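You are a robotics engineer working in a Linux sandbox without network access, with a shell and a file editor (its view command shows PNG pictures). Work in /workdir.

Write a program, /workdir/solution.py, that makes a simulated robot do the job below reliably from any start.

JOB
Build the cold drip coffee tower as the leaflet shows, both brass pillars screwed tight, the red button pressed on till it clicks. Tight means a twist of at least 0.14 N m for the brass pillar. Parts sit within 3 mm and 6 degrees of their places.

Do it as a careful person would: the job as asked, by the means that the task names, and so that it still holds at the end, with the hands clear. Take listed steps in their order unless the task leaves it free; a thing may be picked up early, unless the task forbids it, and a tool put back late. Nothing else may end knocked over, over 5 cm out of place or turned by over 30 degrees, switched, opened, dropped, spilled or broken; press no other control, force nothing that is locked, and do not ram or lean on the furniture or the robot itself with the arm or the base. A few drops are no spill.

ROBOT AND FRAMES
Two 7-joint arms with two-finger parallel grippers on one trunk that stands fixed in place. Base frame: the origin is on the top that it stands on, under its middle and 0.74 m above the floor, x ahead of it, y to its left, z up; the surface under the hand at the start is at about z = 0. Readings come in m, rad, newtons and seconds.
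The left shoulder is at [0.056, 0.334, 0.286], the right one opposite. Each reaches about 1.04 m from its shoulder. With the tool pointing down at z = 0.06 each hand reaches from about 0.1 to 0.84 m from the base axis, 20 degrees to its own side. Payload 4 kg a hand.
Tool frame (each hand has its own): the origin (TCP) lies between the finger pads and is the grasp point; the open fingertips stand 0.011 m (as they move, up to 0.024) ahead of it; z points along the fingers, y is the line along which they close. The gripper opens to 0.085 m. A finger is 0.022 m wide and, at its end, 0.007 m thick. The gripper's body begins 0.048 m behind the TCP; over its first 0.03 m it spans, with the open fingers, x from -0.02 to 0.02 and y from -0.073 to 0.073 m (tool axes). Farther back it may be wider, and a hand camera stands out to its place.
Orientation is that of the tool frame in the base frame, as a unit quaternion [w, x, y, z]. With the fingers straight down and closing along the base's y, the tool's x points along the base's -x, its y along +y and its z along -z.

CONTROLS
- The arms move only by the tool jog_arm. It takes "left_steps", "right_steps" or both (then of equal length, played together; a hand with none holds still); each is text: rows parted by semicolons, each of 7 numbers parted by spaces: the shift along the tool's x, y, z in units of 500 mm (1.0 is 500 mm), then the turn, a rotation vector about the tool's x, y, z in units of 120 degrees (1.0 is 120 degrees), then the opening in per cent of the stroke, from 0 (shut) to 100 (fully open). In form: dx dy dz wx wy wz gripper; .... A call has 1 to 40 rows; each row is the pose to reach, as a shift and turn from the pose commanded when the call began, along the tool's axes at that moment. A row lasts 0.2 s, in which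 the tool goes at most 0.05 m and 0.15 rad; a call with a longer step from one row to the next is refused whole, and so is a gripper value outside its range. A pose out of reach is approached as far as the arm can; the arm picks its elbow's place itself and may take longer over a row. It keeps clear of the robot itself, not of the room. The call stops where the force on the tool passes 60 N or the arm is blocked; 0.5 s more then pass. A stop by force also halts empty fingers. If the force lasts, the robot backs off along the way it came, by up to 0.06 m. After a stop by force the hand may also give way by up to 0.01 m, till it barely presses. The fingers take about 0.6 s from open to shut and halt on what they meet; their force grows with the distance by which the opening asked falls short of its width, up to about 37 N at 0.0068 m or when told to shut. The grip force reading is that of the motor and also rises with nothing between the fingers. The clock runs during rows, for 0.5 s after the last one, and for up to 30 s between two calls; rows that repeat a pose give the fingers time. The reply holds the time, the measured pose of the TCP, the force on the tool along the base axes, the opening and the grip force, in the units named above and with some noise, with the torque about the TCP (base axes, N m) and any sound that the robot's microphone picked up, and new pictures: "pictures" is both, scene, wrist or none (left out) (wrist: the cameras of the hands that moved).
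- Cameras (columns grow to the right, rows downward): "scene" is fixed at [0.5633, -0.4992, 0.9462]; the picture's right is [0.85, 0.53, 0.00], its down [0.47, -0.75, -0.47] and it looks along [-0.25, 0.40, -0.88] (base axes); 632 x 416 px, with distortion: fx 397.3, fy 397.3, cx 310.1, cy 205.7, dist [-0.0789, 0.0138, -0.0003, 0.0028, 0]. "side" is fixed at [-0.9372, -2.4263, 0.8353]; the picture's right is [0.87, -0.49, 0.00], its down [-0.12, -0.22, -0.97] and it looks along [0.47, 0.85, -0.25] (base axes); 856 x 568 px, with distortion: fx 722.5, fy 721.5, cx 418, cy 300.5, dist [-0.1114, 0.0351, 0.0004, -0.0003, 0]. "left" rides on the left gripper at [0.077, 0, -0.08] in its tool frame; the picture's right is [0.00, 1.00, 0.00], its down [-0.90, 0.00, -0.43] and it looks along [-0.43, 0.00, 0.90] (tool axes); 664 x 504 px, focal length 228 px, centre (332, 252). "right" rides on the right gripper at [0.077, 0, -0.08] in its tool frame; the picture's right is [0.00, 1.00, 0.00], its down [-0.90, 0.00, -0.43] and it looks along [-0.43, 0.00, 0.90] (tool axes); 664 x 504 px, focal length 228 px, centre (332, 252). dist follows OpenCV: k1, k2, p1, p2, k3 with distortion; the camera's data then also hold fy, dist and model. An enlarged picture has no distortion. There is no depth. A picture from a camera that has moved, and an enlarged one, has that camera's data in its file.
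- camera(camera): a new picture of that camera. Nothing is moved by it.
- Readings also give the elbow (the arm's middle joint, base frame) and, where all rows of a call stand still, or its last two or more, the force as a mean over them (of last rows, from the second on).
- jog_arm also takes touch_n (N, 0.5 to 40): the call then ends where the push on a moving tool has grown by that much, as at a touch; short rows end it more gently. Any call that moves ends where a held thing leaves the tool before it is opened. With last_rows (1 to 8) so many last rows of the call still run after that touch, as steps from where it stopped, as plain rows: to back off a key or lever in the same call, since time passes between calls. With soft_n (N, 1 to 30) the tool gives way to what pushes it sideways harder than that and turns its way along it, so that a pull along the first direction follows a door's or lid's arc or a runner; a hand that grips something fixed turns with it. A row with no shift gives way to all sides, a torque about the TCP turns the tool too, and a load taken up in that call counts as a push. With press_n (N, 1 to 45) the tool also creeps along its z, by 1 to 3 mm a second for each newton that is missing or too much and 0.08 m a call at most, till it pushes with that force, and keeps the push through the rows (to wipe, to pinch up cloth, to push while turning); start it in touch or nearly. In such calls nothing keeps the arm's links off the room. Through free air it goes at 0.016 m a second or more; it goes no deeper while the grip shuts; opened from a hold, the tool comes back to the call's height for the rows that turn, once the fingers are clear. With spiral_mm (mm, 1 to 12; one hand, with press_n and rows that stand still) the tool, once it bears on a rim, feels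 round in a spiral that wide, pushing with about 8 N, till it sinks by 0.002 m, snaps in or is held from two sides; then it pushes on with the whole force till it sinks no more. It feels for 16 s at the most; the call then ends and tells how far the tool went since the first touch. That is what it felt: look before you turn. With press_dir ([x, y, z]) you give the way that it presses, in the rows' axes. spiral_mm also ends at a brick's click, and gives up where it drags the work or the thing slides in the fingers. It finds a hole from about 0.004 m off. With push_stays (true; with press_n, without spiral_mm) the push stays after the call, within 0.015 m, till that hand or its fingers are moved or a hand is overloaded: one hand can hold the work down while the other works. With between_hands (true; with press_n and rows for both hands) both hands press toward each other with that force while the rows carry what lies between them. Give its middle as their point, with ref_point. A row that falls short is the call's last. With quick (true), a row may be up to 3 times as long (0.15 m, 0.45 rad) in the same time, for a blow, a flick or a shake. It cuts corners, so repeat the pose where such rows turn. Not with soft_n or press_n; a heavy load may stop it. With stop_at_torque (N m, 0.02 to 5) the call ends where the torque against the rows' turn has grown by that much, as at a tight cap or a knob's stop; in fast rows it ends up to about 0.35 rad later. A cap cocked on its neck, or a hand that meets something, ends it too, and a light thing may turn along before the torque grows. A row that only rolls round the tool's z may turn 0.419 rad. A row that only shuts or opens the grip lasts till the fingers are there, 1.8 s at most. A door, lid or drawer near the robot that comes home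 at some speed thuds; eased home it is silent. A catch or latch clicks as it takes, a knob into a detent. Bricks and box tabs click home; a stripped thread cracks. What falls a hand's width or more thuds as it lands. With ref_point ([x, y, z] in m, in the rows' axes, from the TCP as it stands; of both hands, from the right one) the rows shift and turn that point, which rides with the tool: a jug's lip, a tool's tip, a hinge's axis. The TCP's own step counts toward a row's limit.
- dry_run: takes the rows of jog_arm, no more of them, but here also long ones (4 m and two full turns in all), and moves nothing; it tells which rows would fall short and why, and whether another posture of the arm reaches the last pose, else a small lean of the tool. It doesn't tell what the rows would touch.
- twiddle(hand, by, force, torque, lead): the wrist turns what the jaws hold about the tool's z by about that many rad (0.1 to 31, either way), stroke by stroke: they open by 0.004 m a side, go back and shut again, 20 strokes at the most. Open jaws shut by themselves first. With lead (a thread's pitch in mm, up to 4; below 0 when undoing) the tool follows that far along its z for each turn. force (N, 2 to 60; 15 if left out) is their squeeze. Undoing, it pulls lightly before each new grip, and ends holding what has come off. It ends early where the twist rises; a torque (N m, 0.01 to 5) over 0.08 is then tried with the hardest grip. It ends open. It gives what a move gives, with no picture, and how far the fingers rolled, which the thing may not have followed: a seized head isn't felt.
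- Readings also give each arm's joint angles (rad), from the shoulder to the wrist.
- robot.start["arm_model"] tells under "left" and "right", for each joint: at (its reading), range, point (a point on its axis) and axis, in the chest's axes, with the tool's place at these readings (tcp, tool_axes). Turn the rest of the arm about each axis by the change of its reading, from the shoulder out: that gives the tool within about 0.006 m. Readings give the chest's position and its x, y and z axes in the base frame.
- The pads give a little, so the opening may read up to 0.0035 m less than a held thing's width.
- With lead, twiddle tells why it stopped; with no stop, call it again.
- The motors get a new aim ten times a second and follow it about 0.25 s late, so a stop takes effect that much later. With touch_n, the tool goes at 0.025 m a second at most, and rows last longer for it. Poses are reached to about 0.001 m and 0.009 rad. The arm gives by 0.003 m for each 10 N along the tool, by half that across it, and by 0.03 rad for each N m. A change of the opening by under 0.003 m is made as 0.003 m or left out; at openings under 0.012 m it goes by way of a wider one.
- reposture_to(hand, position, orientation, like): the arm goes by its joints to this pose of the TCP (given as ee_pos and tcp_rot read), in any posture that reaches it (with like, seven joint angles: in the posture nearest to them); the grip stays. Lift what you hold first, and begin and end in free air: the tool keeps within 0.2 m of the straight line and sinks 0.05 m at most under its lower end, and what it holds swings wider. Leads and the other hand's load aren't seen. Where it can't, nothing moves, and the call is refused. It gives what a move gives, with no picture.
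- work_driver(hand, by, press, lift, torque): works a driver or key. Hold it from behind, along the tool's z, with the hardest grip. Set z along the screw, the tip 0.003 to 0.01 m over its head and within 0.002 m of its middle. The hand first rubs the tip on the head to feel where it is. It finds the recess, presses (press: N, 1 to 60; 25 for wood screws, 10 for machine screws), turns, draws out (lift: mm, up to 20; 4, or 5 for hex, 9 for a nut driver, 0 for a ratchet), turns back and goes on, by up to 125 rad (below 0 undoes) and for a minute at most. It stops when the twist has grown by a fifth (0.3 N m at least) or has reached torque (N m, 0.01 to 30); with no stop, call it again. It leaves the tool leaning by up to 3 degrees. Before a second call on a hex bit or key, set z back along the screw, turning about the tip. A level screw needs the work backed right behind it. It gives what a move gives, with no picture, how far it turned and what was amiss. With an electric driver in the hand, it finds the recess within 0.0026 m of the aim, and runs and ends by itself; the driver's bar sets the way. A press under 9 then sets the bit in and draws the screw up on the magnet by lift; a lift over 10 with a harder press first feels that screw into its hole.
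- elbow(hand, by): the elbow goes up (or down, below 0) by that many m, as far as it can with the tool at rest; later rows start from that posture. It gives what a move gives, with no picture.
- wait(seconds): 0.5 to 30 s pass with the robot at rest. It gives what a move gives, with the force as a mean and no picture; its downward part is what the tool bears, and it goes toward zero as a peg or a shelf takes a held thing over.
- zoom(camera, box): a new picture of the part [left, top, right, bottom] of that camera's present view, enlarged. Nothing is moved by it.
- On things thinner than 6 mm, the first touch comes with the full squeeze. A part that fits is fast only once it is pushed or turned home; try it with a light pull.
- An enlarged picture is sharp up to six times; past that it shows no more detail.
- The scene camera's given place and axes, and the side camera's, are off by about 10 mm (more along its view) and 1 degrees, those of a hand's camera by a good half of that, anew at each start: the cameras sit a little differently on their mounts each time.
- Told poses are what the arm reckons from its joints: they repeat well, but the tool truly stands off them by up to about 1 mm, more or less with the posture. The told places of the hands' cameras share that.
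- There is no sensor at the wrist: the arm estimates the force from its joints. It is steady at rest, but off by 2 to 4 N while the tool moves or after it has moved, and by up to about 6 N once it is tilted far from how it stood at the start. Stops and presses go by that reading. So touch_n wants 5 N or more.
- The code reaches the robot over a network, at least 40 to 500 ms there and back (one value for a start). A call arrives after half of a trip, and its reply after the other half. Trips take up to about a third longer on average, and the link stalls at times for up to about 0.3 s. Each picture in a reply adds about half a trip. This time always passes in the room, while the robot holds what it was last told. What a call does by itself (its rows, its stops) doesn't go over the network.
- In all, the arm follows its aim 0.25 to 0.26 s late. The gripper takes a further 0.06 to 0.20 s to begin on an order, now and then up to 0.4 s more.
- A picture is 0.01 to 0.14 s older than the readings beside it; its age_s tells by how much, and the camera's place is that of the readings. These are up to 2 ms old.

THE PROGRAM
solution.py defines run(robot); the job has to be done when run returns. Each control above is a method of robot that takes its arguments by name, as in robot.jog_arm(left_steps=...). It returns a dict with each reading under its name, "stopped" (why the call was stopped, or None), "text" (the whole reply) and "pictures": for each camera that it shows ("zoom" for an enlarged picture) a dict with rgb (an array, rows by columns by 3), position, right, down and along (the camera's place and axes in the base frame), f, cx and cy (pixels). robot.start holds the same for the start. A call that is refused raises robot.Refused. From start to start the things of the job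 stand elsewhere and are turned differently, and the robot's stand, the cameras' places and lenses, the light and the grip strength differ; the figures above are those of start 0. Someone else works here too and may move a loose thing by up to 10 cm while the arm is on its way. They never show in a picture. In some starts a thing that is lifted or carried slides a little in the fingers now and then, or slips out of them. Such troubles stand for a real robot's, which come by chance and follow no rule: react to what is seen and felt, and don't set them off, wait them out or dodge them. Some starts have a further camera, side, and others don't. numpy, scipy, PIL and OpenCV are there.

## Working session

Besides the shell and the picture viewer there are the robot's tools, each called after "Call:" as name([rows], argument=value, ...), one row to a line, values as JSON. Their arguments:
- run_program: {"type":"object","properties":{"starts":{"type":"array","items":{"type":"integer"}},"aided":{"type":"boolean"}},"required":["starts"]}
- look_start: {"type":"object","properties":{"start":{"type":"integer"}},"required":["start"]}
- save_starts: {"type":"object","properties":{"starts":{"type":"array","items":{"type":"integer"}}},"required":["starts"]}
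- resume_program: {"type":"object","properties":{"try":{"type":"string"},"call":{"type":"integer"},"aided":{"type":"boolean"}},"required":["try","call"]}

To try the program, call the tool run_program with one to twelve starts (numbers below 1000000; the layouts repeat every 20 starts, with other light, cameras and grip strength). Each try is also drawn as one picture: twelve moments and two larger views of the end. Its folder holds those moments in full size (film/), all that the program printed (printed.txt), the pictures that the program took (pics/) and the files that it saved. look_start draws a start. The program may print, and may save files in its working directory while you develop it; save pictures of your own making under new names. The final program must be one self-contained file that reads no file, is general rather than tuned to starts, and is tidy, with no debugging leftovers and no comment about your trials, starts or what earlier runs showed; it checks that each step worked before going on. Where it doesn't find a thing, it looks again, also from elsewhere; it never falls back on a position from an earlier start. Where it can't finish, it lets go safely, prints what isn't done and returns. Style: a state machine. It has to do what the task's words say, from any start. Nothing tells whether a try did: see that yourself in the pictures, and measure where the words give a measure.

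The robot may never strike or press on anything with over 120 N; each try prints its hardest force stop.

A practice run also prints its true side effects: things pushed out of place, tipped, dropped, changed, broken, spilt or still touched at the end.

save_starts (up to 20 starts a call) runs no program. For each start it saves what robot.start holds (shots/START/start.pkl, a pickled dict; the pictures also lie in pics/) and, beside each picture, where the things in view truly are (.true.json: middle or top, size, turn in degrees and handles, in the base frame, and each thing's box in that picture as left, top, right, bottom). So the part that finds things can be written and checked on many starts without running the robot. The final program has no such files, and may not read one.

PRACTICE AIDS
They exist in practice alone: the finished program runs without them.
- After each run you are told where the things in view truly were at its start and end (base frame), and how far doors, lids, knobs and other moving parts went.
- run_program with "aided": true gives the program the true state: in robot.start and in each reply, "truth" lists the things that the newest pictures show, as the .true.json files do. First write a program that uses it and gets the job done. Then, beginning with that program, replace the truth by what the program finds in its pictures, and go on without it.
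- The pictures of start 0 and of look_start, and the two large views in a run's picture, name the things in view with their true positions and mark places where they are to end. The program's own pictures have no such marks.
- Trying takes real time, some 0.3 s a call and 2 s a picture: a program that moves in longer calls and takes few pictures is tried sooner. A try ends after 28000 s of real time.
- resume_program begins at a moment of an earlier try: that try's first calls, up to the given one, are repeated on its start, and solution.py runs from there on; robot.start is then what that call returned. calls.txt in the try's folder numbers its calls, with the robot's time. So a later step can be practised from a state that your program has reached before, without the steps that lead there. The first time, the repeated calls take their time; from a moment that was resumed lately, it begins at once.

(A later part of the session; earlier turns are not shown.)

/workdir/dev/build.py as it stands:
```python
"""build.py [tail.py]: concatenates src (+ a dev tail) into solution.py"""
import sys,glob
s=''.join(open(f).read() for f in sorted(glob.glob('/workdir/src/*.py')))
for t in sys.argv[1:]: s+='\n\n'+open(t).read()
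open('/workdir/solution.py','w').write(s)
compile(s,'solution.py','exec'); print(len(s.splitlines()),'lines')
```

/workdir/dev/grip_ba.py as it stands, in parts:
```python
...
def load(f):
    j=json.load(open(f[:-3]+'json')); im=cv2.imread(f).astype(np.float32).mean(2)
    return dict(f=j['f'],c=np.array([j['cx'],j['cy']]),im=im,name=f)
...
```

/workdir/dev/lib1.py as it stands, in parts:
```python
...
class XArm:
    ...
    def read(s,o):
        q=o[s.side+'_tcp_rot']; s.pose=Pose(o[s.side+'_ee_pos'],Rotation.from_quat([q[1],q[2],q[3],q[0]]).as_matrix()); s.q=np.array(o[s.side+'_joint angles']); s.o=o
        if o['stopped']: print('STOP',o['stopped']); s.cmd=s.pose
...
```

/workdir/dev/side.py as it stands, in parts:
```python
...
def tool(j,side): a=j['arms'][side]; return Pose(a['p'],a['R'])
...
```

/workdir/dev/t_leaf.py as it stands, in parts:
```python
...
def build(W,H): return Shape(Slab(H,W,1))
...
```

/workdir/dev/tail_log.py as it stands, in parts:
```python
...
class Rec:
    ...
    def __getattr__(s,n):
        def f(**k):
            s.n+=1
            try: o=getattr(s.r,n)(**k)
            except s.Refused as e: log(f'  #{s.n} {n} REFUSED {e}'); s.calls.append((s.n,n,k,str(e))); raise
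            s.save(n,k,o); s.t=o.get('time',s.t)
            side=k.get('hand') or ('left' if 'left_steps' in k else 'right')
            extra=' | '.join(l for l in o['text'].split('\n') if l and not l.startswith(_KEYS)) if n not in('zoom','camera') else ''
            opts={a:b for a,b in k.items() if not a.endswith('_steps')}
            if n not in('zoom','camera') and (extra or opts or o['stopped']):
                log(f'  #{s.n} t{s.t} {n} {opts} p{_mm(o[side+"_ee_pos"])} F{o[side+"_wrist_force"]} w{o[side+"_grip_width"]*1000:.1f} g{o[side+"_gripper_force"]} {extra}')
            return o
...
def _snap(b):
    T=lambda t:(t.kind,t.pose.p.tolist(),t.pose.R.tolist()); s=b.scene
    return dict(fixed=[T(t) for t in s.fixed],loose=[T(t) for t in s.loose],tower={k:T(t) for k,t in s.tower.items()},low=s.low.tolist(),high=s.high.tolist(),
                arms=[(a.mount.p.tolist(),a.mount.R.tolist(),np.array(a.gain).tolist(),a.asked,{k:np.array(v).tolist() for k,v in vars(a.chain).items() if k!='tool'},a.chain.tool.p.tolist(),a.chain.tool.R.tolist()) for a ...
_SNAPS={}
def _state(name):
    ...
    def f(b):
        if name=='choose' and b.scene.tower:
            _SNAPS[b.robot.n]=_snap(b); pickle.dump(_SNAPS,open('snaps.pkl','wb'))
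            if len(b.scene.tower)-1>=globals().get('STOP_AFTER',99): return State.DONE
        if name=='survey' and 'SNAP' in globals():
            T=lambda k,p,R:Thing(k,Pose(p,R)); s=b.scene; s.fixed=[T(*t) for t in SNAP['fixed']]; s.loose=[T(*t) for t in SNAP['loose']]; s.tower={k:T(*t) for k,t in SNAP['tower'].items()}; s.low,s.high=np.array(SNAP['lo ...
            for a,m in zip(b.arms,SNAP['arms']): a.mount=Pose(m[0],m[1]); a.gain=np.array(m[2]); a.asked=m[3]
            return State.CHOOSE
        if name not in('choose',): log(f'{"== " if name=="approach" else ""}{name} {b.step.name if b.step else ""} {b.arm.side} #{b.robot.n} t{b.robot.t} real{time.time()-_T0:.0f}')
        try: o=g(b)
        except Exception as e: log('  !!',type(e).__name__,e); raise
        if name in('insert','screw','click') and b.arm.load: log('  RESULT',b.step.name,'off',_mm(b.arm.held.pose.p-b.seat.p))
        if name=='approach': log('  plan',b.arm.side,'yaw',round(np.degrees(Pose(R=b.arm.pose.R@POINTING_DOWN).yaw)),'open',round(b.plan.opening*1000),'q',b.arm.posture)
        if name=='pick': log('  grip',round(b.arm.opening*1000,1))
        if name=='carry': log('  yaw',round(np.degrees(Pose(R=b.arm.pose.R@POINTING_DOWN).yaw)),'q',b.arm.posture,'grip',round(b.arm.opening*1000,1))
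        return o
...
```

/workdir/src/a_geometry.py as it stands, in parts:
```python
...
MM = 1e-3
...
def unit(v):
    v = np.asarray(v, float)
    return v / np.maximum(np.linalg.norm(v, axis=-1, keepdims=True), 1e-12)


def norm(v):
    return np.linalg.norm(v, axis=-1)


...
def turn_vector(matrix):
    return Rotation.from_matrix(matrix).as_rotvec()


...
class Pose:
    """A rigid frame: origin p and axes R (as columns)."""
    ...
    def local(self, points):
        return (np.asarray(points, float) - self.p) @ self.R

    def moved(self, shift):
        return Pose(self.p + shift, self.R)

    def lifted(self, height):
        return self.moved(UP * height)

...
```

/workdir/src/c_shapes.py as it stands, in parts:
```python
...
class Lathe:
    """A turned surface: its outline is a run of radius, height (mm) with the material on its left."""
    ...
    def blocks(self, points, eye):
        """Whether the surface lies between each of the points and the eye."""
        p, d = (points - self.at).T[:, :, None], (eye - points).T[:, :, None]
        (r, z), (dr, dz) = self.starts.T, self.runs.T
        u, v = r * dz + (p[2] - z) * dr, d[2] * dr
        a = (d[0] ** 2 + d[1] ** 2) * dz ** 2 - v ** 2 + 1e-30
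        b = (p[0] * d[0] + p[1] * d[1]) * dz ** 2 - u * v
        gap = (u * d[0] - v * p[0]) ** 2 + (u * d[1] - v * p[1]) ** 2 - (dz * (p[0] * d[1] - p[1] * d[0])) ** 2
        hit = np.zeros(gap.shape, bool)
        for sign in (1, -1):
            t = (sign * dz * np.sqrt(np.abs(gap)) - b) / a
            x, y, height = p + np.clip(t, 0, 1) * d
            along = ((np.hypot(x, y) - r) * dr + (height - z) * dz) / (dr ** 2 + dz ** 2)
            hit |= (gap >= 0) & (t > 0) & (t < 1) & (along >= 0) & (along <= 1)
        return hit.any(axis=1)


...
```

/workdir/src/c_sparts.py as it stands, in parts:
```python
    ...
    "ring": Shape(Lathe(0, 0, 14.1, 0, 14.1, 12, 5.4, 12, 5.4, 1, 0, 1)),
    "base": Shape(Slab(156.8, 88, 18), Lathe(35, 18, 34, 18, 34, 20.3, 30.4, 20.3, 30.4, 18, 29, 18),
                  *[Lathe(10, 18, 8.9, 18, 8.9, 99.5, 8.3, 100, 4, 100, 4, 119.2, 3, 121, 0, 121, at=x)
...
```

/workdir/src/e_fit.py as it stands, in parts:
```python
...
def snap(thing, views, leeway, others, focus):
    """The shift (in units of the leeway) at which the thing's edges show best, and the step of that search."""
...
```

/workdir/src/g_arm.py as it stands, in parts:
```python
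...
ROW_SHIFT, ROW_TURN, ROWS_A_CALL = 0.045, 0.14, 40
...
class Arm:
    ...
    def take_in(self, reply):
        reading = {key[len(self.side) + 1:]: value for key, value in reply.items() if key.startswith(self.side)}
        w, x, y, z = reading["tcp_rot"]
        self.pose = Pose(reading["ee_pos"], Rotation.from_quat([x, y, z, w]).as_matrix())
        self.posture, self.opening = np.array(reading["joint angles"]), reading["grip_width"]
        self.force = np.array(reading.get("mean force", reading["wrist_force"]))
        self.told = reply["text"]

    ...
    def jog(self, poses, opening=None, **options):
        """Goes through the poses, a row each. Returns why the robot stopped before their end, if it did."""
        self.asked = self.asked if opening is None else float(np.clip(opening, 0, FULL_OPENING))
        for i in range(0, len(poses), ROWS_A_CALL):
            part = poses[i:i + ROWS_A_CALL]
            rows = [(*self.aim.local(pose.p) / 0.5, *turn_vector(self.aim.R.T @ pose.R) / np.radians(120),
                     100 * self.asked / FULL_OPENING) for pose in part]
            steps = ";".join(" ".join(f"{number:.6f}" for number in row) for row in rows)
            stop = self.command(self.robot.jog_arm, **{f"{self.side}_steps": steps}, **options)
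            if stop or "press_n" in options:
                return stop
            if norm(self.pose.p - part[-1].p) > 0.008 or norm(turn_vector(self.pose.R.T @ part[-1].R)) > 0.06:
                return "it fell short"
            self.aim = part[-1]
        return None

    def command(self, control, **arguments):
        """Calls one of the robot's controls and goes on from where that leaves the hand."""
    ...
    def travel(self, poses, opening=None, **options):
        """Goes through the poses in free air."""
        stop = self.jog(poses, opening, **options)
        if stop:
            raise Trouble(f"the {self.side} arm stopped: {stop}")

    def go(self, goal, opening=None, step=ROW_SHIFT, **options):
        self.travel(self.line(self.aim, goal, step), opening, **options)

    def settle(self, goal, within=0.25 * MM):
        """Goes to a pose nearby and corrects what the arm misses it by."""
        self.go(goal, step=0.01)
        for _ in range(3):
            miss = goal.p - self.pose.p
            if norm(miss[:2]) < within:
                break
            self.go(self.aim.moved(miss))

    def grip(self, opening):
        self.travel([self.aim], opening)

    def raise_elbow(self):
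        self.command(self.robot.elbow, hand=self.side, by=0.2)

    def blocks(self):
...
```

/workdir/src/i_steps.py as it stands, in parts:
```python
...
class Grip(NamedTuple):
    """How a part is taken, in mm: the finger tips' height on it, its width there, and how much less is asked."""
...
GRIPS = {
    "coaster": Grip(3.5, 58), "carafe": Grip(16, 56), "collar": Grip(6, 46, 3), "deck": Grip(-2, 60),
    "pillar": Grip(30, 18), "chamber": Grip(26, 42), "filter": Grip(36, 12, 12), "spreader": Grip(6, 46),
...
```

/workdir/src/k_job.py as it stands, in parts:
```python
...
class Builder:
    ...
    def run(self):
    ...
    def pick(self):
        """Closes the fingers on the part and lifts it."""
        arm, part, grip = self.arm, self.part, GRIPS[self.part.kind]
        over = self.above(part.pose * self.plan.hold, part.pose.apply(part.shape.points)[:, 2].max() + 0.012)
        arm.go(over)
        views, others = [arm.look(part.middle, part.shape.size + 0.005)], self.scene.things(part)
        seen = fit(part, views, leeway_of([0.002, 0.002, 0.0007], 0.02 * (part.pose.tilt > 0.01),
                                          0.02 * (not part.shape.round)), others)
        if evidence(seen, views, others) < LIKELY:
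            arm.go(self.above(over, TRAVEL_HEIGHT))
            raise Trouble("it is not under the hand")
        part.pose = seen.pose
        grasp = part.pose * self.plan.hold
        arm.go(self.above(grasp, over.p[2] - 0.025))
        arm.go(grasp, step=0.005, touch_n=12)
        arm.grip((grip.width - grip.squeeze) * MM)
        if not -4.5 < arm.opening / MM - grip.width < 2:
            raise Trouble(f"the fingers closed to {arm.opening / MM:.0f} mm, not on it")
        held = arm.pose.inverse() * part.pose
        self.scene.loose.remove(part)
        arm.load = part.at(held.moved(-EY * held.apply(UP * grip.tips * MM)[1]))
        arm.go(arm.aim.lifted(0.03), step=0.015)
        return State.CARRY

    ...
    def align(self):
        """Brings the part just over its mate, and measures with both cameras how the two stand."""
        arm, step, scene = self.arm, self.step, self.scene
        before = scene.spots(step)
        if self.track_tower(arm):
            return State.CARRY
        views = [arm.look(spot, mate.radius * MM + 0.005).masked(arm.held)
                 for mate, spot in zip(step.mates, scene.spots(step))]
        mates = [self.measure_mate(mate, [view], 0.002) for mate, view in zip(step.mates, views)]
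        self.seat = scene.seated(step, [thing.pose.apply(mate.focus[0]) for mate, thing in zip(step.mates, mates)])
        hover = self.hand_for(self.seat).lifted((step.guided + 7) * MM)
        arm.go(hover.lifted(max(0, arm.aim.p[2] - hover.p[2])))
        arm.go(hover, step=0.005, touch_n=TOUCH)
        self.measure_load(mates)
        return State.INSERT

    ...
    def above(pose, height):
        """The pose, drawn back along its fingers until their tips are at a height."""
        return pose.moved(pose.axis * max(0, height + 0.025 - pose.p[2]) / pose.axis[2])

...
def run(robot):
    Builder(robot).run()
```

```bash
cd /workdir; cut -c1-260 runs/013_start0/log.txt | grep -v '^  search'; ls runs/013_start0/*.jpg
```

```text
survey  right #0 t0 real0
  #8 t8.4 elbow {'hand': 'right', 'by': 0.2} p[ 461.1 -102.6  309.7] F[-1.0, 0.7, 1.8] w85.3 g0.2 right hand out of reach, approached as far as the arm can: row 1
  #21 t26.4 elbow {'hand': 'left', 'by': 0.2} p[442.9 156.8 310. ] F[-1.2, -0.2, -1.2] w85.3 g0.1 left hand out of reach, approached as far as the arm can: row 1
== approach coaster right #29 t34.8 real131
  plan left yaw 40 open 82 q [-0.13  0.17 -0.66  2.29  0.15  0.72  1.81]
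locate coaster left #31 t75.2 real164
  near 0.78 coaster[288.7 214.2  15.5] lean[0. 0.]
pick coaster left #33 t75.2 real167
  fit#35 pick coaster[288.4 214.5  15.5] lean[0. 0.] d[-0.2  0.2  0.1] tool-d[ 0.   0.3 -0.1] ev[0.77]
  #37 t81.4 jog_arm {'touch_n': 12} p[288.7 213.7  38.3] F[0.7, 1.9, 1.0] w82.4 g0.1 
  grip 58.0
carry coaster left #39 t84.8 real181
  yaw 70 q [ 0.34  0.3  -0.42  2.08  0.17  0.78  1.06] grip 58.0
align coaster left #40 t88.6 real187
  fit#41 track_tower base[298.9  60.8   0.7] lean[0. 0.] yaw 90.9 d[-0.   0.9  1.9] tool-d[-0.8  0.3 -1.9] ev[0.69]
  fit#42 measure_mate base[298.8  60.7   0.2] lean[0. 0.] yaw 90.9 d[-0.  -0.2 -0.5] tool-d[ 0.2 -0.   0.5] ev[0.7]
  #44 t96.4 jog_arm {'touch_n': 7.0} p[298.6  60.2  51.3] F[-0.9, -0.6, 0.8] w58.0 g36.6 
  fit#46 registered base[297.4  60.5   0.9] lean[0. 0.] yaw 90.9 d[-1.5 -0.2  0.6] tool-d[ 0.7  1.3 -0.6] ev[0.36]
  fit#46 measure_load coaster[298.6  60.7  28.5] lean[-0.4  0.6] d[-0.1  0.5  0.3] tool-d[-0.5  0.3 -0.3] ev[0.6, 0.27]
insert coaster left #46 t96.4 real207
  #51 t103.9 jog_arm {'touch_n': 7.0} p[298.9  59.6  40.7] F[0.2, 0.1, 1.3] w58.0 g36.3 stopped in row 5 (left hand): the force on the tool changed by as much as was asked; the commanded pose now lies on the row's line, as far along as the tool got
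  RESULT coaster off [ 0.  -0.4 -0.3]
release coaster left #51 t103.9 real218
verify coaster left #53 t107.4 real221
  fit#56 registered base[296.9  60.    0.9] lean[0. 0.] yaw 90.9 d[-1.9 -0.8  0.2] tool-d[ 1.5  1.5 -0.1] ev[0.37]
  fit#56 verify coaster[298.6  59.8  17.7] lean[ 0.2 -0.4] d[-0.3 -0.9 -0.5] tool-d[ 0.9 -0.   0.5] ev[0.83, 0.67]
== approach carafe left #56 t108.9 real227
  plan right yaw 151 open 80 q [ 0.37  0.27 -0.27  2.13  0.1   0.76 -1.22]
locate carafe right #58 t120.9 real239
  near 0.50 carafe[ 323.  -148.2    8.1] lean[0. 0.]
pick carafe right #60 t120.9 real243
  fit#62 pick carafe[ 322.9 -148.1    8.2] lean[0. 0.] d[-0.1  0.1  0.2] tool-d[-0.1 -0.  -0.2] ev[0.49]
  #64 t128.4 jog_arm {'touch_n': 12} p[ 322.2 -150.2   44. ] F[0.3, 0.7, 0.1] w80.1 g0.0 
  grip 55.1
carry carafe right #66 t131.8 real256
  yaw 131 q [ 0.99  0.55 -0.23  1.59  0.14  1.03 -2.12] grip 55.1
align carafe right #67 t136.6 real263
  fit#68 track_tower base[297.7  59.6   0.5] lean[0. 0.] yaw 90.9 d[-1.2 -1.2 -0.2] tool-d[0.2 1.7 0.2] ev[0.74]
  fit#69 measure_mate coaster[297.3  58.9  17.9] lean[0. 0.] d[-0.   0.4 -0.2] tool-d[-0.3 -0.2  0.2] ev[0.87]
  #71 t144.2 jog_arm {'touch_n': 7.0} p[296.2  56.2  68.9] F[1.0, 0.0, 0.3] w55.1 g35.7 
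  fit#73 registered coaster[297.8  58.9  17.9] lean[0. 0.] d[ 0.5 -0.   0. ] tool-d[ 0.3 -0.3 -0. ] ev[0.28]
  fit#73 measure_load carafe[295.1  55.4  33.5] lean[ 0.7 -0.1] d[-0.6 -0.8  0.7] tool-d[ 0.3  1.  -0.7] ev[0.59, 0.26]
insert carafe right #73 t144.2 real283
  #76 t150.3 jog_arm {'touch_n': 7.0} p[298.2  60.1  60.3] F[0.6, 1.1, 0.6] w55.1 g36.1 stopped in row 5 (right hand): the force on the tool changed by as much as was asked; the commanded pose now lies on the row's line, as far along as the tool got
  RESULT carafe off [0.2 0.1 0.9]
release carafe right #76 t150.3 real291
verify carafe right #78 t154.4 real295
  fit#81 registered coaster[297.8  58.9  17.5] lean[0. 0.] d[ 0.4  0.3 -0.6] tool-d[ 0.  -0.6  0.6] ev[0.08]
  fit#81 verify carafe[297.3  59.4  25.1] lean[ 0.5 -0.4] d[-0.   0.5  1. ] tool-d[-0.3 -0.3 -1. ] ev[0.54, 0.4]
== approach collar right #81 t155.6 real301
  plan right yaw 140 open 70 q [ 0.1   0.14 -0.06  2.29  0.01  0.71 -0.86]
locate collar right #82 t160.9 real306
  near 0.87 collar[ 321.1 -285.2    7.4] lean[0. 0.]
pick collar right #84 t160.9 real309
  fit#86 pick collar[ 321.2 -285.3    7.1] lean[0. 0.] d[ 0.  -0.1 -0.2] tool-d[0.1 0.  0.2] ev[0.83]
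  #88 t167.1 jog_arm {'touch_n': 12} p[ 321.  -285.1   33.9] F[-0.6, 0.2, 1.5] w70.5 g0.0 
  #89 t169.4 jog_arm {} p[ 321.2 -285.2   33.5] F[-0.7, 0.2, 1.0] w43.9 g4.4 stopped in row 1 (right hand): the held thing left the tool; the commanded pose is now the measured one
  !! Trouble the right arm stopped: stopped in row 1 (right hand): the held thing left the tool; the commanded pose is now the measured one
recover collar right #89 t169.4 real320
finish collar right #89 t169.4 real320
runs/013_start0/f035_pick_coaster1.jpg
runs/013_start0/f041_track_tower_base2.jpg
runs/013_start0/f042_measure_mate_base3.jpg
runs/013_start0/f046_measure_load_coaster5.jpg
runs/013_start0/f046_registered_base4.jpg
runs/013_start0/f056_registered_base6.jpg
runs/013_start0/f056_verify_coaster7.jpg
runs/013_start0/f062_pick_carafe8.jpg
runs/013_start0/f068_track_tower_base9.jpg
runs/013_start0/f069_measure_mate_coaster10.jpg
runs/013_start0/f073_measure_load_carafe12.jpg
runs/013_start0/f073_registered_coaster11.jpg
runs/013_start0/f081_registered_coaster13.jpg
runs/013_start0/f081_verify_carafe14.jpg
runs/013_start0/f086_pick_collar15.jpg
```

```bash
cd /workdir/runs/013_start0; python3 - <<'E'
import cv2,numpy as np
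fs=['f042_measure_mate_base3','f046_measure_load_coaster5','f069_measure_mate_coaster10','f073_measure_load_carafe12']
I=[cv2.imread(f+'.jpg') for f in fs]
cv2.imwrite('/workdir/dev/t.png',np.vstack([np.hstack(I[:2]),np.hstack(I[2:])]))
E
```

```text
(no output)
```

View /workdir/dev/t.png

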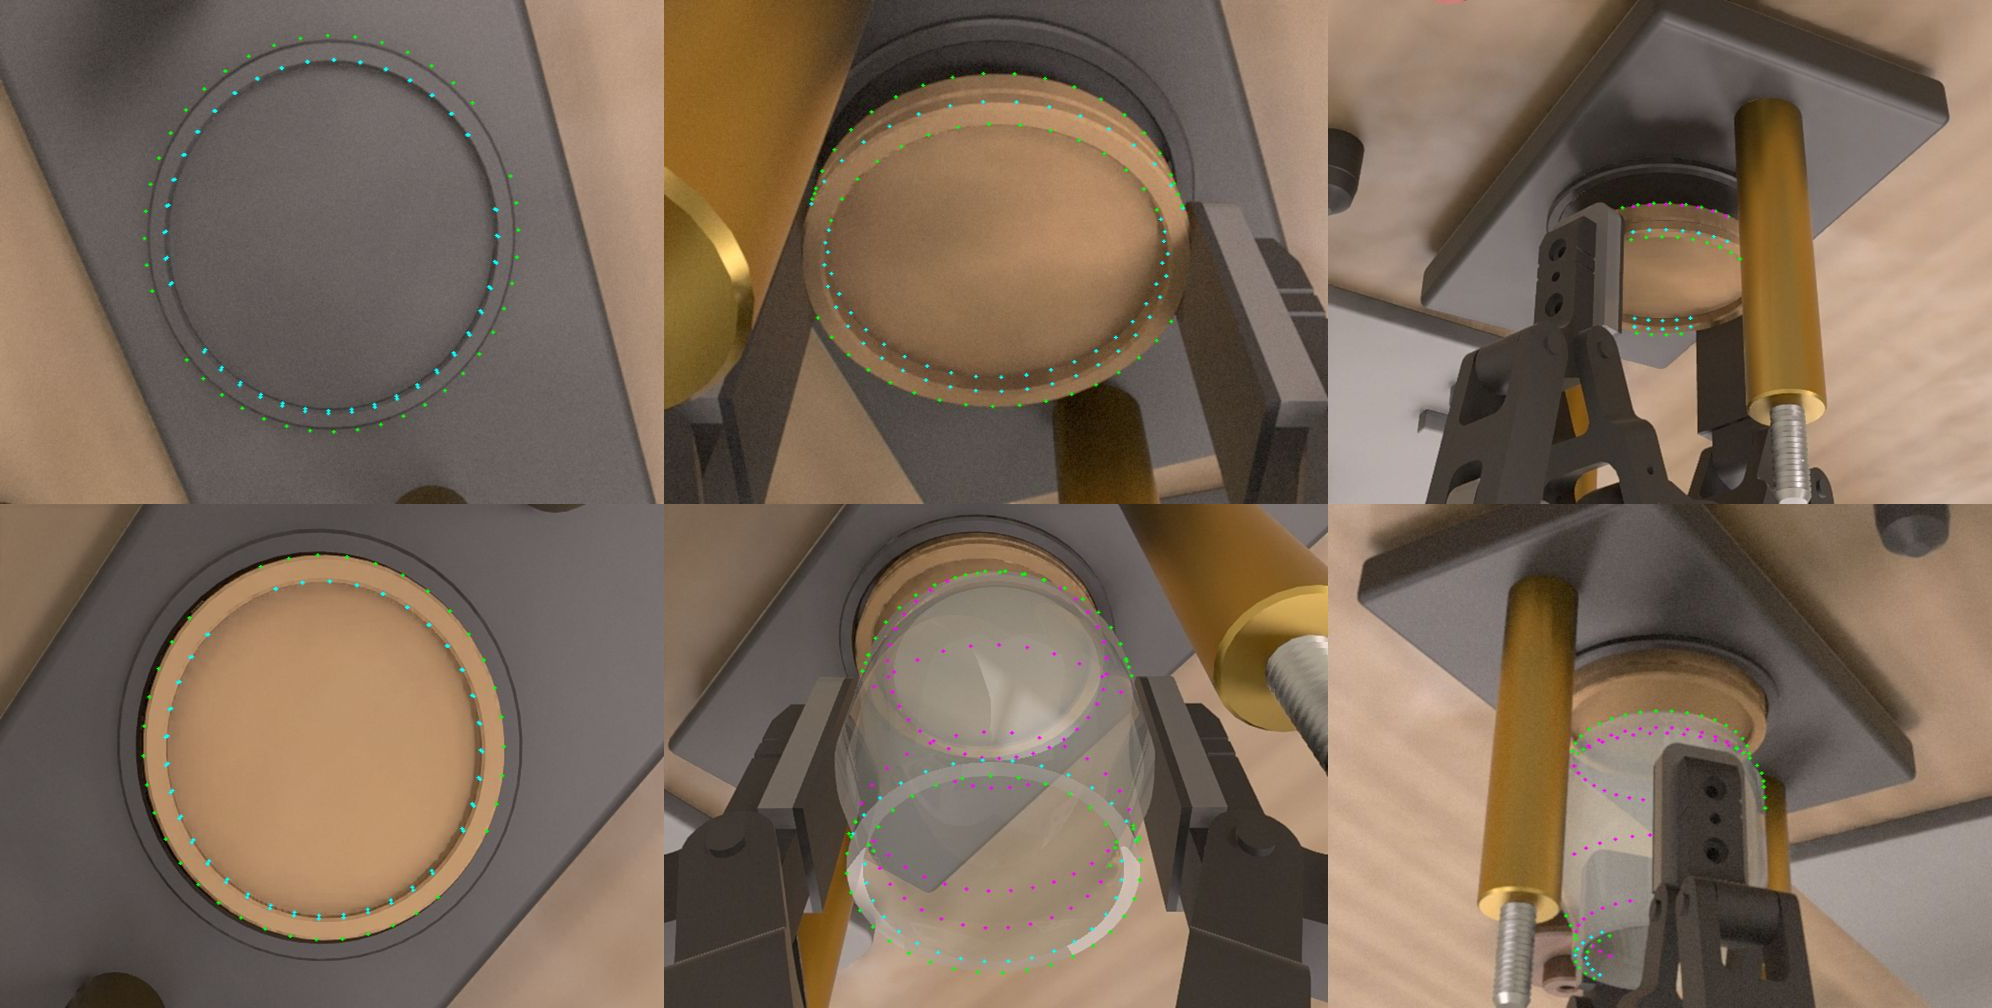

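```bash
cd /workdir; python3 - <<'E'
def sub(f,*pairs):
    s=open(f).read()
    for a,b in zip(pairs[::2],pairs[1::2]):
        assert a in s,(f,a); s=s.replace(a,b)
    open(f,'w').write(s)
open('dev/sub.py','w').write('''def sub(f,*pairs):
    f='/workdir/'+f; s=open(f).read()
    for a,b in zip(pairs[::2],pairs[1::2]):
        assert s.count(a)==1,(f,s.count(a),a); s=s.replace(a,b)
    open(f,'w').write(s)
def between(f,a,b,new):
    f='/workdir/'+f; s=open(f).read(); i=s.index(a); j=s.index(b,i) if b else len(s); open(f,'w').write(s[:i]+new+s[j:])
''')
sub('src/c_shapes.py','''            along = ((np.hypot(x, y) - r) * dr + (height - z) * dz) / (dr ** 2 + dz ** 2)
            hit |= (gap >= 0) & (t > 0) & (t < 1) & (along >= 0) & (along <= 1)
''','''            beside = np.hypot(np.hypot(x, y) - r - dr / 2, height - z - dz / 2)
            hit |= (gap >= 0) & (t > 0) & (t < 1) & (beside <= np.hypot(dr, dz) / 2)
''')
sub('src/c_sparts.py','Lathe(35, 18, 34, 18, 34, 20.3,','Lathe(35, 18, 33.5, 18, 33.5, 20.3,')
sub('src/i_steps.py','Grip(6, 46, 3)','Grip(6, 46, 5)')
sub('src/g_arm.py','''            stop = self.command(self.robot.jog_arm, **{f"{self.side}_steps": steps}, **options)
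            if stop or "press_n" in options:
                return stop
''','''            stop = self.command(self.robot.jog_arm, **{f"{self.side}_steps": steps}, **options)
            if stop and "row's line" in stop:
                self.aim = min(part, key=lambda pose: norm(pose.p - self.pose.p))
                along = unit(part[-1].p - start.p)
                self.aim = self.aim.moved(along * (along @ (self.pose.p - self.aim.p)))
            if stop or "press_n" in options:
                return stop
''','''            part = poses[i:i + ROWS_A_CALL]
            rows = [(*self.aim.local(pose.p) / 0.5, *turn_vector(self.aim.R.T @ pose.R) / np.radians(120),''','''            start, part = self.aim, poses[i:i + ROWS_A_CALL]
            rows = [(*start.local(pose.p) / 0.5, *turn_vector(start.R.T @ pose.R) / np.radians(120),''',
'''    def settle(self, goal, within=0.25 * MM):
        """Goes to a pose nearby and corrects what the arm misses it by."""
        self.go(goal, step=0.01)
        for _ in range(3):
            miss = goal.p - self.pose.p
            if norm(miss[:2]) < within:
                break
            self.go(self.aim.moved(miss))

    def grip(self, opening):
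        self.travel([self.aim], opening)

    def raise_elbow(self):
        self.command(self.robot.elbow, hand=self.side, by=0.2)
''','''    def settle(self, goal, step=0.02, **options):
        """Goes to a pose nearby, and corrects what the arm then misses it by."""
        self.go(goal, step=step, **options)
        for _ in range(2):
            off, turned = norm((goal.p - self.pose.p)[:2]), norm(turn_vector(self.pose.R.T @ goal.R))
            if off < 0.6 * MM and turned < 0.007:
                break
            self.aim = Pose(self.pose.p, self.aim.R if turned < 0.007 else self.pose.R)
            self.go(goal)

    def grip(self, opening):
        self.jog([self.aim], opening)

    def raise_elbow(self):
        self.take_in(self.robot.elbow(hand=self.side, by=0.2))
''')
sub('src/k_job.py','''        arm.go(self.above(grasp, over.p[2] - 0.025))
''','''        arm.settle(self.above(grasp, over.p[2] - 0.025))
''','''        arm.go(hover.lifted(max(0, arm.aim.p[2] - hover.p[2])))
''','''        arm.settle(hover.lifted(max(0, arm.aim.p[2] - hover.p[2])), ROW_SHIFT)
''')
sub('dev/tail_log.py',"a.asked,{k:np.array(v).tolist() for k,v in vars(a.chain).items() if k!='tool'},a.chain.tool.p.tolist(),a.chain.tool.R.tolist()) for a in b.arms],call=b.robot.n)","a.asked,a.aim.p.tolist(),a.aim.R.tolist()) for a in b.arms],call=b.robot.n,arm_model={h:{k:np.array(v).tolist() for k,v in m.items()} for h,m in b.robot.start['arm_model'].items()})",
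"a.asked=m[3]\n","a.asked=m[3]; a.aim=Pose(m[4],m[5]) if len(m)==6 else a.aim\n",
"            opts={a:b","            extra=extra.replace('the force on the tool changed by as much as was asked; the commanded pose now lies on the row\\'s line, as far along as the tool got','TOUCH')\n            opts={a:b")
E
cat > dev/resume.py <<'E'
"""resume.py RUN NBUILT [STOP_AFTER] : builds a solution that resumes when NBUILT steps were done"""
import sys,pickle,subprocess,numpy as np
d=sys.argv[1]; S=pickle.load(open(f'/workdir/runs/{d}/snaps.pkl','rb')); n=int(sys.argv[2])
s=[v for v in S.values() if len(v['tower'])-1==n][0]
if 'arm_model' not in s: s['arm_model']={h:{k:np.array(v).tolist() for k,v in m.items()} for h,m in pickle.load(open(f'/workdir/runs/{d}/calls.pkl','rb'))[0][3]['arm_model'].items()}
open('/tmp/snap.py','w').write(f'SNAP={s!r}\nCALL0={s["call"]}\n'+(f'STOP_AFTER={sys.argv[3]}\n' if len(sys.argv)>3 else ''))
subprocess.run(['python3','/workdir/dev/build.py','/tmp/snap.py','/workdir/dev/tail_log.py']); print('resume',d,'call',s['call'])
E
python3 dev/resume.py 013_start0 2; sed -n '80,82p' runs/013_start0/calls.txt
```

```text
1763 lines
resume 013_start0 call 81
80 155.9 s zoom
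81 156.5 s zoom
82 160.9 s jog_arm
```

Call:
resume_program(try="013_start0", call=81)

```text
start 0: the program ran to its end; ended at 590 s after 127 calls; force stops 0; side effects: drip chamber is still touched; picture: runs/014_start0/film.png
truly, at the start (base frame, m): drip tower base middle [0.299, 0.06, 0.061], turned -89.0 degrees; cork coaster middle [0.288, 0.214, 0.021], turned -93.0 degrees; glass carafe middle [0.324, -0.148, 0.036], turned 165.0 degrees; carafe collar middle [0.322, -0.285, 0.015], turned -98.0 degrees; walnut deck middle [0.363, 0.37, 0.02], turned -93.0 degrees; walnut deck middle [0.452, 0.364, 0.02], turned -93.0 degrees; pillar finial middle [0.383, 0.263, 0.019], turned 13.0 degrees; pillar finial middle [0.389, 0.095, 0.011], turned 179.0 degrees; amber coffee chamber middle [0.2, -0.205, 0.026], turned 171.0 degrees; stem filter middle [0.401, -0.239, 0.03], turned -169.0 degrees; drip spreader middle [0.452, -0.006, 0.007], turned -125.0 degrees; drip valve seat middle [0.563, -0.327, 0.02], turned 154.0 degrees; valve rod middle [0.415, -0.337, 0.05], turned -90.0 degrees; blue water tank middle [0.21, -0.325, 0.023], turned -58.0 degrees; tank lid middle [0.163, -0.103, 0.01], turned 24.0 degrees; brass pillar middle [0.45, 0.244, 0.051], turned -93.0 degrees
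truly, at the end (base frame, m): drip tower base middle [0.299, 0.06, 0.061], turned -89.0 degrees; cork coaster middle [0.298, 0.06, 0.022], turned -63.0 degrees; glass carafe middle [0.298, 0.059, 0.052], turned 145.0 degrees; carafe collar middle [0.299, 0.059, 0.081], turned -87.0 degrees; walnut deck middle [0.298, 0.059, 0.104], turned 91.0 degrees; walnut deck middle [0.452, 0.364, 0.02], turned -93.0 degrees; pillar finial middle [0.383, 0.263, 0.019], turned 13.0 degrees; pillar finial middle [0.389, 0.095, 0.011], turned 179.0 degrees; amber coffee chamber middle [0.299, 0.06, 0.12], turned -118.0 degrees; stem filter middle [0.401, -0.239, 0.03], turned -169.0 degrees; drip spreader middle [0.452, -0.006, 0.007], turned -125.0 degrees; drip valve seat middle [0.563, -0.327, 0.02], turned 154.0 degrees; valve rod middle [0.415, -0.337, 0.05], turned -90.0 degrees; blue water tank middle [0.21, -0.325, 0.023], turned -58.0 degrees; tank lid middle [0.163, -0.103, 0.01], turned 24.0 degrees; brass pillar middle [0.298, 0.118, 0.151], turned -126.0 degrees
chamber, align: the left arm stopped: stopped in row 20 (left hand): the force on the tool changed by as much as was asked; the commanded pose now lies on the row's line, as far along as the tool got
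Not done: chamber, filter, spreader, upper deck, first finial, second finial, seat, rod, tank, lid, button
```

```bash
cd /workdir; cut -c1-330 runs/014_start0/log.txt | grep -v '^  search' | grep -v -e '^locate' -e '^release' -e "touch_n': 12" | sed -n '1,200p'
```

```text
== approach collar right #81 t0 real178
  plan right yaw 140 open 70 q [ 0.1   0.14 -0.06  2.29  0.    0.71 -0.86]
  near 0.87 collar[ 320.8 -285.3    7.3] lean[0. 0.]
pick collar right #84 t160.9 real186
  fit#86 pick collar[ 321.3 -285.4    7. ] lean[0. 0.] d[ 0.4 -0.  -0.3] tool-d[ 0.4 -0.2  0.3] ev[0.83]
  grip 42.9
carry collar right #90 t170.0 real195
  yaw 150 q [ 0.88  0.54 -0.41  1.67  0.25  0.98 -1.9 ] grip 42.9
align collar right #91 t175.0 real204
  fit#92 track_tower base[297.8  59.7   0.6] lean[0. 0.] yaw 90.9 d[0.1 0.1 0.1] tool-d[ 0.  -0.1 -0.1] ev[0.74]
  fit#93 measure_mate carafe[297.6  59.1  24.1] lean[0. 0.] d[ 0.2 -0.4 -0.1] tool-d[0.4 0.2 0.1] ev[0.65]
  #95 t180.4 jog_arm {'touch_n': 7.0} p[298.   59.  115.6] F[0.5, -0.4, 0.3] w42.9 g9.8 
  fit#97 registered carafe[298.2  59.4  24.1] lean[0. 0.] d[0.6 0.2 0. ] tool-d[ 0.4 -0.5 -0. ] ev[0.39]
  fit#97 measure_load collar[297.4  59.   90.1] lean[-0.7  0.4] d[-0.4 -0.   2.6] tool-d[-0.3  0.2 -2.6] ev[0.38, 0.42]
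insert collar right #97 t180.4 real217
  #99 t185.1 jog_arm {'touch_n': 7.0} p[299.3  59.5 100.5] F[0.2, 0.9, 2.3] w42.9 g10.6 stopped in row 7 (right hand): TOUCH
  RESULT collar off [0.9 0.5 0.9]
verify collar right #101 t188.2 real227
  fit#104 registered carafe[298.3  59.3  23.9] lean[0. 0.] d[ 0.9 -0.2 -0.2] tool-d[ 0.9 -0.3  0.2] ev[0.13]
  fit#104 verify collar[298.   58.8  74.1] lean[ 0.9 -1.2] d[ 0.3 -0.3  0. ] tool-d[ 0.4  0.1 -0. ] ev[0.81, 0.59]
== approach lower deck right #104 t189.6 real231
  plan left yaw -93 open 84 q [ 0.21  0.23  0.42  2.19 -0.14  0.75 -1.21]
  near 0.70 deck[362.6 370.1  16.3] lean[0. 0.] yaw 86.7
pick lower deck left #108 t195.5 real240
  fit#110 pick deck[362.7 370.3  16.5] lean[0. 0.] yaw 86.6 d[0.1 0.3 0.2] tool-d[ 0.3  0.  -0.2] ev[0.68]
  grip 60.1
carry lower deck left #115 t206.4 real255
  yaw 91 q [ 0.62  0.24 -0.36  2.19  0.12  0.74  0.49] grip 60.1
align lower deck left #116 t213.0 real264
  fit#117 track_tower base[298.5  60.6   0.4] lean[0. 0.] yaw 91.0 d[ 0.7  0.9 -0.3] tool-d[-0.9 -0.7  0.3] ev[0.49]
  fit#119 measure_mate base[298.5  60.6   0.5] lean[0. 0.] yaw 91.0 d[-0.  -0.   0.2] tool-d[ 0.   0.  -0.2] ev[0.65]
  fit#119 measure_mate base[298.7  60.4   0.4] lean[0. 0.] yaw 91.0 d[ 0.2 -0.3 -0. ] tool-d[ 0.3 -0.2  0. ] ev[0.0]
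  #122 t218.4 jog_arm {'touch_n': 7.0} p[298.4  60.  145.7] F[-0.6, -0.4, 0.4] w60.1 g36.6 
  fit#124 registered base[297.4  60.6   0.4] lean[0. 0.] yaw 91.0 d[-1.3  0.3  0. ] tool-d[-0.3  1.3 -0. ] ev[0.48]
  fit#124 measure_load deck[298.4  62.  129. ] lean[ 0.2 -0.3] yaw -89.0 d[-0.   1.8 -0.1] tool-d[-1.8 -0.   0.1] ev[0.65, 0.67]
insert lower deck left #124 t218.4 real278
  #126 t224.7 jog_arm {'touch_n': 7.0} p[298.   58.4 117.1] F[-0.9, -1.2, 2.0] w60.1 g35.9 stopped in row 15 (left hand): TOUCH
  RESULT lower deck off [-0.5 -0.1 -0.1]
verify lower deck left #128 t227.4 real288
  fit#131 registered base[297.1  60.9   0.4] lean[0. 0.] yaw 91.0 d[-1.3  0.2  0.1] tool-d[-0.3  1.3 -0.1] ev[0.5]
  fit#131 verify deck[298.1  60.2 100.1] lean[ 0.4 -0.2] yaw 91.1 d[-0.5 -0.3 -0.3] tool-d[0.2 0.5 0.3] ev[0.63, 0.53]
== approach first pillar left #131 t228.8 real292
  plan left yaw 130 open 42 q [ 0.26  0.43 -0.11  1.86  0.06  0.86  0.47]
  near 0.72 pillar[446.9 190.4   7. ] lean[0. 0.]
pick first pillar left #135 t235.2 real301
  fit#137 pick pillar[446.6 190.9   6.7] lean[0. 0.] d[-0.3  0.5 -0.3] tool-d[-0.6 -0.1  0.3] ev[0.71]
  grip 17.9
carry first pillar left #143 t248.0 real315
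  yaw 100 q [ 0.58  0.28 -0.35  1.97  0.12  0.92  0.4 ] grip 17.9
align first pillar left #144 t251.4 real319
  fit#145 track_tower deck[298.2  60.1 100.1] lean[0. 0.] yaw 91.1 d[ 0.1 -0.1 -0.3] tool-d[ 0.1 -0.1  0.3] ev[0.67]
  fit#146 measure_mate base[298.5  60.    0. ] lean[0. 0.] yaw 91.2 d[-0.  -0.5 -0. ] tool-d[0.5 0.1 0. ] ev[0.21]
  #150 t257.4 jog_arm {'touch_n': 7.0} p[299.6   1.  182.6] F[-1.4, -0.2, -0.3] w17.9 g25.0 
  fit#152 registered base[297.4  59.8   0.5] lean[0. 0.] yaw 91.2 d[-1.1 -0.2  0.5] tool-d[-0.   1.1 -0.5] ev[0.42]
  fit#152 measure_load pillar[299.4   1.9 129.1] lean[-0.   0.2] d[-0.1 -0.3  1. ] tool-d[ 0.3  0.1 -1. ] ev[0.45, 0.41]
insert first pillar left #152 t257.4 real332
  #155 t262.4 jog_arm {'touch_n': 7.0} p[300.    0.6 174.1] F[-1.4, -0.5, 2.4] w17.9 g25.4 stopped in row 4 (left hand): TOUCH
  #156 t268.0 jog_arm {'press_n': 10, 'spiral_mm': 3} p[299.1   2.7 166.1] F[1.0, -0.5, 1.5] w17.9 g25.6 the left tool went since the first touch: [-0.0008, 0.0024, -0.0081] | stopped in row 3 (left hand): it sank and bears again, or is held from two sides; the commanded pose is now the measured one
  RESULT first pillar off [-0.7  1.6  4.5]
screw first pillar left #156 t268.0 real350
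  #157 t329.1 twiddle {'hand': 'left', 'by': 31, 'force': 20, 'torque': 0.2, 'lead': 1.5} p[299.4   1.8 162.6] F[0.7, 0.9, 0.4] w28.1 g0.0 fingers rolled: 16.057 | strokes: 6
  #158 t388.9 twiddle {'hand': 'left', 'by': 31, 'force': 20, 'torque': 0.2, 'lead': 1.5} p[299.7   2.7 161. ] F[-0.2, -0.8, 0.7] w27.6 g0.0 fingers rolled: 9.268 | strokes: 6 | stopped: the twist at the wrist rose to the torque asked for
verify first pillar left #160 t392.1 real558
  fit#163 registered base[298.6  60.5   0. ] lean[0. 0.] yaw 91.2 d[ 0.  0. -0.] tool-d[-0. -0.  0.] ev[0.0]
  fit#163 verify pillar[299.4  -0.1 108. ] lean[-0.   1.8] d[-0.3 -2.1 -0. ] tool-d[ 2.1 -0.2  0.1] ev[0.55, 0.57]
== approach second pillar left #163 t393.8 real562
  plan left yaw 130 open 42 q [ 0.    0.42 -0.28  1.89  0.14  0.85  0.52]
  near 0.73 pillar[449.7 245.5   6.9] lean[0. 0.]
pick second pillar left #167 t401.1 real571
  fit#169 pick pillar[449.6 245.8   6.7] lean[0. 0.] d[-0.1  0.3 -0.3] tool-d[-0.3 -0.1  0.3] ev[0.76]
  grip 17.9
carry second pillar left #173 t411.8 real582
  yaw 110 q [ 0.12 -0.03 -0.48  2.04 -0.01  1.14  0.63] grip 17.9
align second pillar left #174 t415.9 real587
  fit#175 track_tower deck[298.3  60.1 100.3] lean[0. 0.] yaw 91.0 d[0.2 0.  0.1] tool-d[ 0.1 -0.2 -0.1] ev[0.67]
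  fit#176 measure_mate base[299.   60.2   0.1] lean[0. 0.] yaw 91.1 d[ 0.3 -0.3 -0. ] tool-d[ 0.4 -0.2  0. ] ev[0.36]
  #179 t425.2 jog_arm {'touch_n': 7.0} p[298.4 117.9 182.4] F[0.9, 0.9, -1.2] w17.9 g28.6 
  fit#181 registered base[297.9  60.    0.6] lean[0. 0.] yaw 91.1 d[-1.1 -0.2  0.5] tool-d[-0.2  1.1 -0.5] ev[0.23]
  fit#181 measure_load pillar[298.7 117.9 128.9] lean[-0.1 -0.1] d[ 0.  -0.1  1.2] tool-d[ 0.1  0.  -1.2] ev[0.27, 0.41]
insert second pillar left #181 t425.2 real605
  #185 t432.2 jog_arm {'touch_n': 7.0} p[297.3 119.6 166.2] F[-1.2, 0.0, 1.7] w17.9 g29.3 stopped in row 8 (left hand): TOUCH
  RESULT second pillar off [-0.3  1.4  4.6]
screw second pillar left #185 t432.2 real612
  #186 t493.7 twiddle {'hand': 'left', 'by': 31, 'force': 20, 'torque': 0.2, 'lead': 1.5} p[297.5 117.5 162.6] F[-0.2, -0.6, -0.1] w28.1 g0.0 fingers rolled: 16.232 | strokes: 6
  #187 t545.0 twiddle {'hand': 'left', 'by': 31, 'force': 20, 'torque': 0.2, 'lead': 1.5} p[297.2 118.5 160.1] F[1.3, -1.6, 0.2] w28.1 g0.2 fingers rolled: 8.744 | strokes: 5 | stopped: the twist at the wrist rose to the torque asked for
verify second pillar left #189 t548.4 real766
  fit#192 registered base[298.7  60.5   0.2] lean[0. 0.] yaw 91.1 d[ 0.  0. -0.] tool-d[0. 0. 0.] ev[0.0]
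  fit#192 verify pillar[295.3 120.3 107.6] lean[ 1.4 -1. ] d[-2.7  2.2 -0.5] tool-d[3.4 0.5 0.5] ev[0.43, 0.56]
== approach chamber left #192 t550.1 real771
  plan left yaw 160 open 66 q [ 1.01  0.79 -0.59  1.31  0.44  1.17 -1.29]
  near 0.64 chamber[ 200.  -203.8   -0.2] lean[0. 0.]
pick chamber left #197 t568.2 real789
  fit#199 pick chamber[ 200.2 -203.6   -0. ] lean[0. 0.] d[0.2 0.3 0.2] tool-d[ 0.1 -0.3 -0.2] ev[0.64]
  grip 41.1
carry chamber left #203 t578.6 real802
  yaw -129 q [ 0.7   0.23 -0.37  1.78  0.09  1.15 -1.98] grip 41.1
align chamber left #204 t582.6 real809
  fit#205 track_tower deck[298.1  59.3 100. ] lean[0. 0.] yaw 91.0 d[-0.2 -0.8 -0.2] tool-d[-0.8  0.4  0.2] ev[0.66]
  fit#206 measure_mate deck[298.1  59.5 100. ] lean[0. 0.] yaw 91.0 d[-0.   0.2 -0. ] tool-d[ 0.1 -0.2  0. ] ev[0.78]
  #208 t590.2 jog_arm {'touch_n': 7.0} p[299.4  59.9 165.4] F[-1.0, 0.3, 0.9] w41.1 g36.5 stopped in row 20 (left hand): TOUCH
  !! Trouble the left arm stopped: stopped in row 20 (left hand): the force on the tool changed by as much as was asked; the commanded pose now lies on the row's line, as far along as the tool got
recover chamber left #208 t590.2 real825
finish chamber left #208 t590.2 real825
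```

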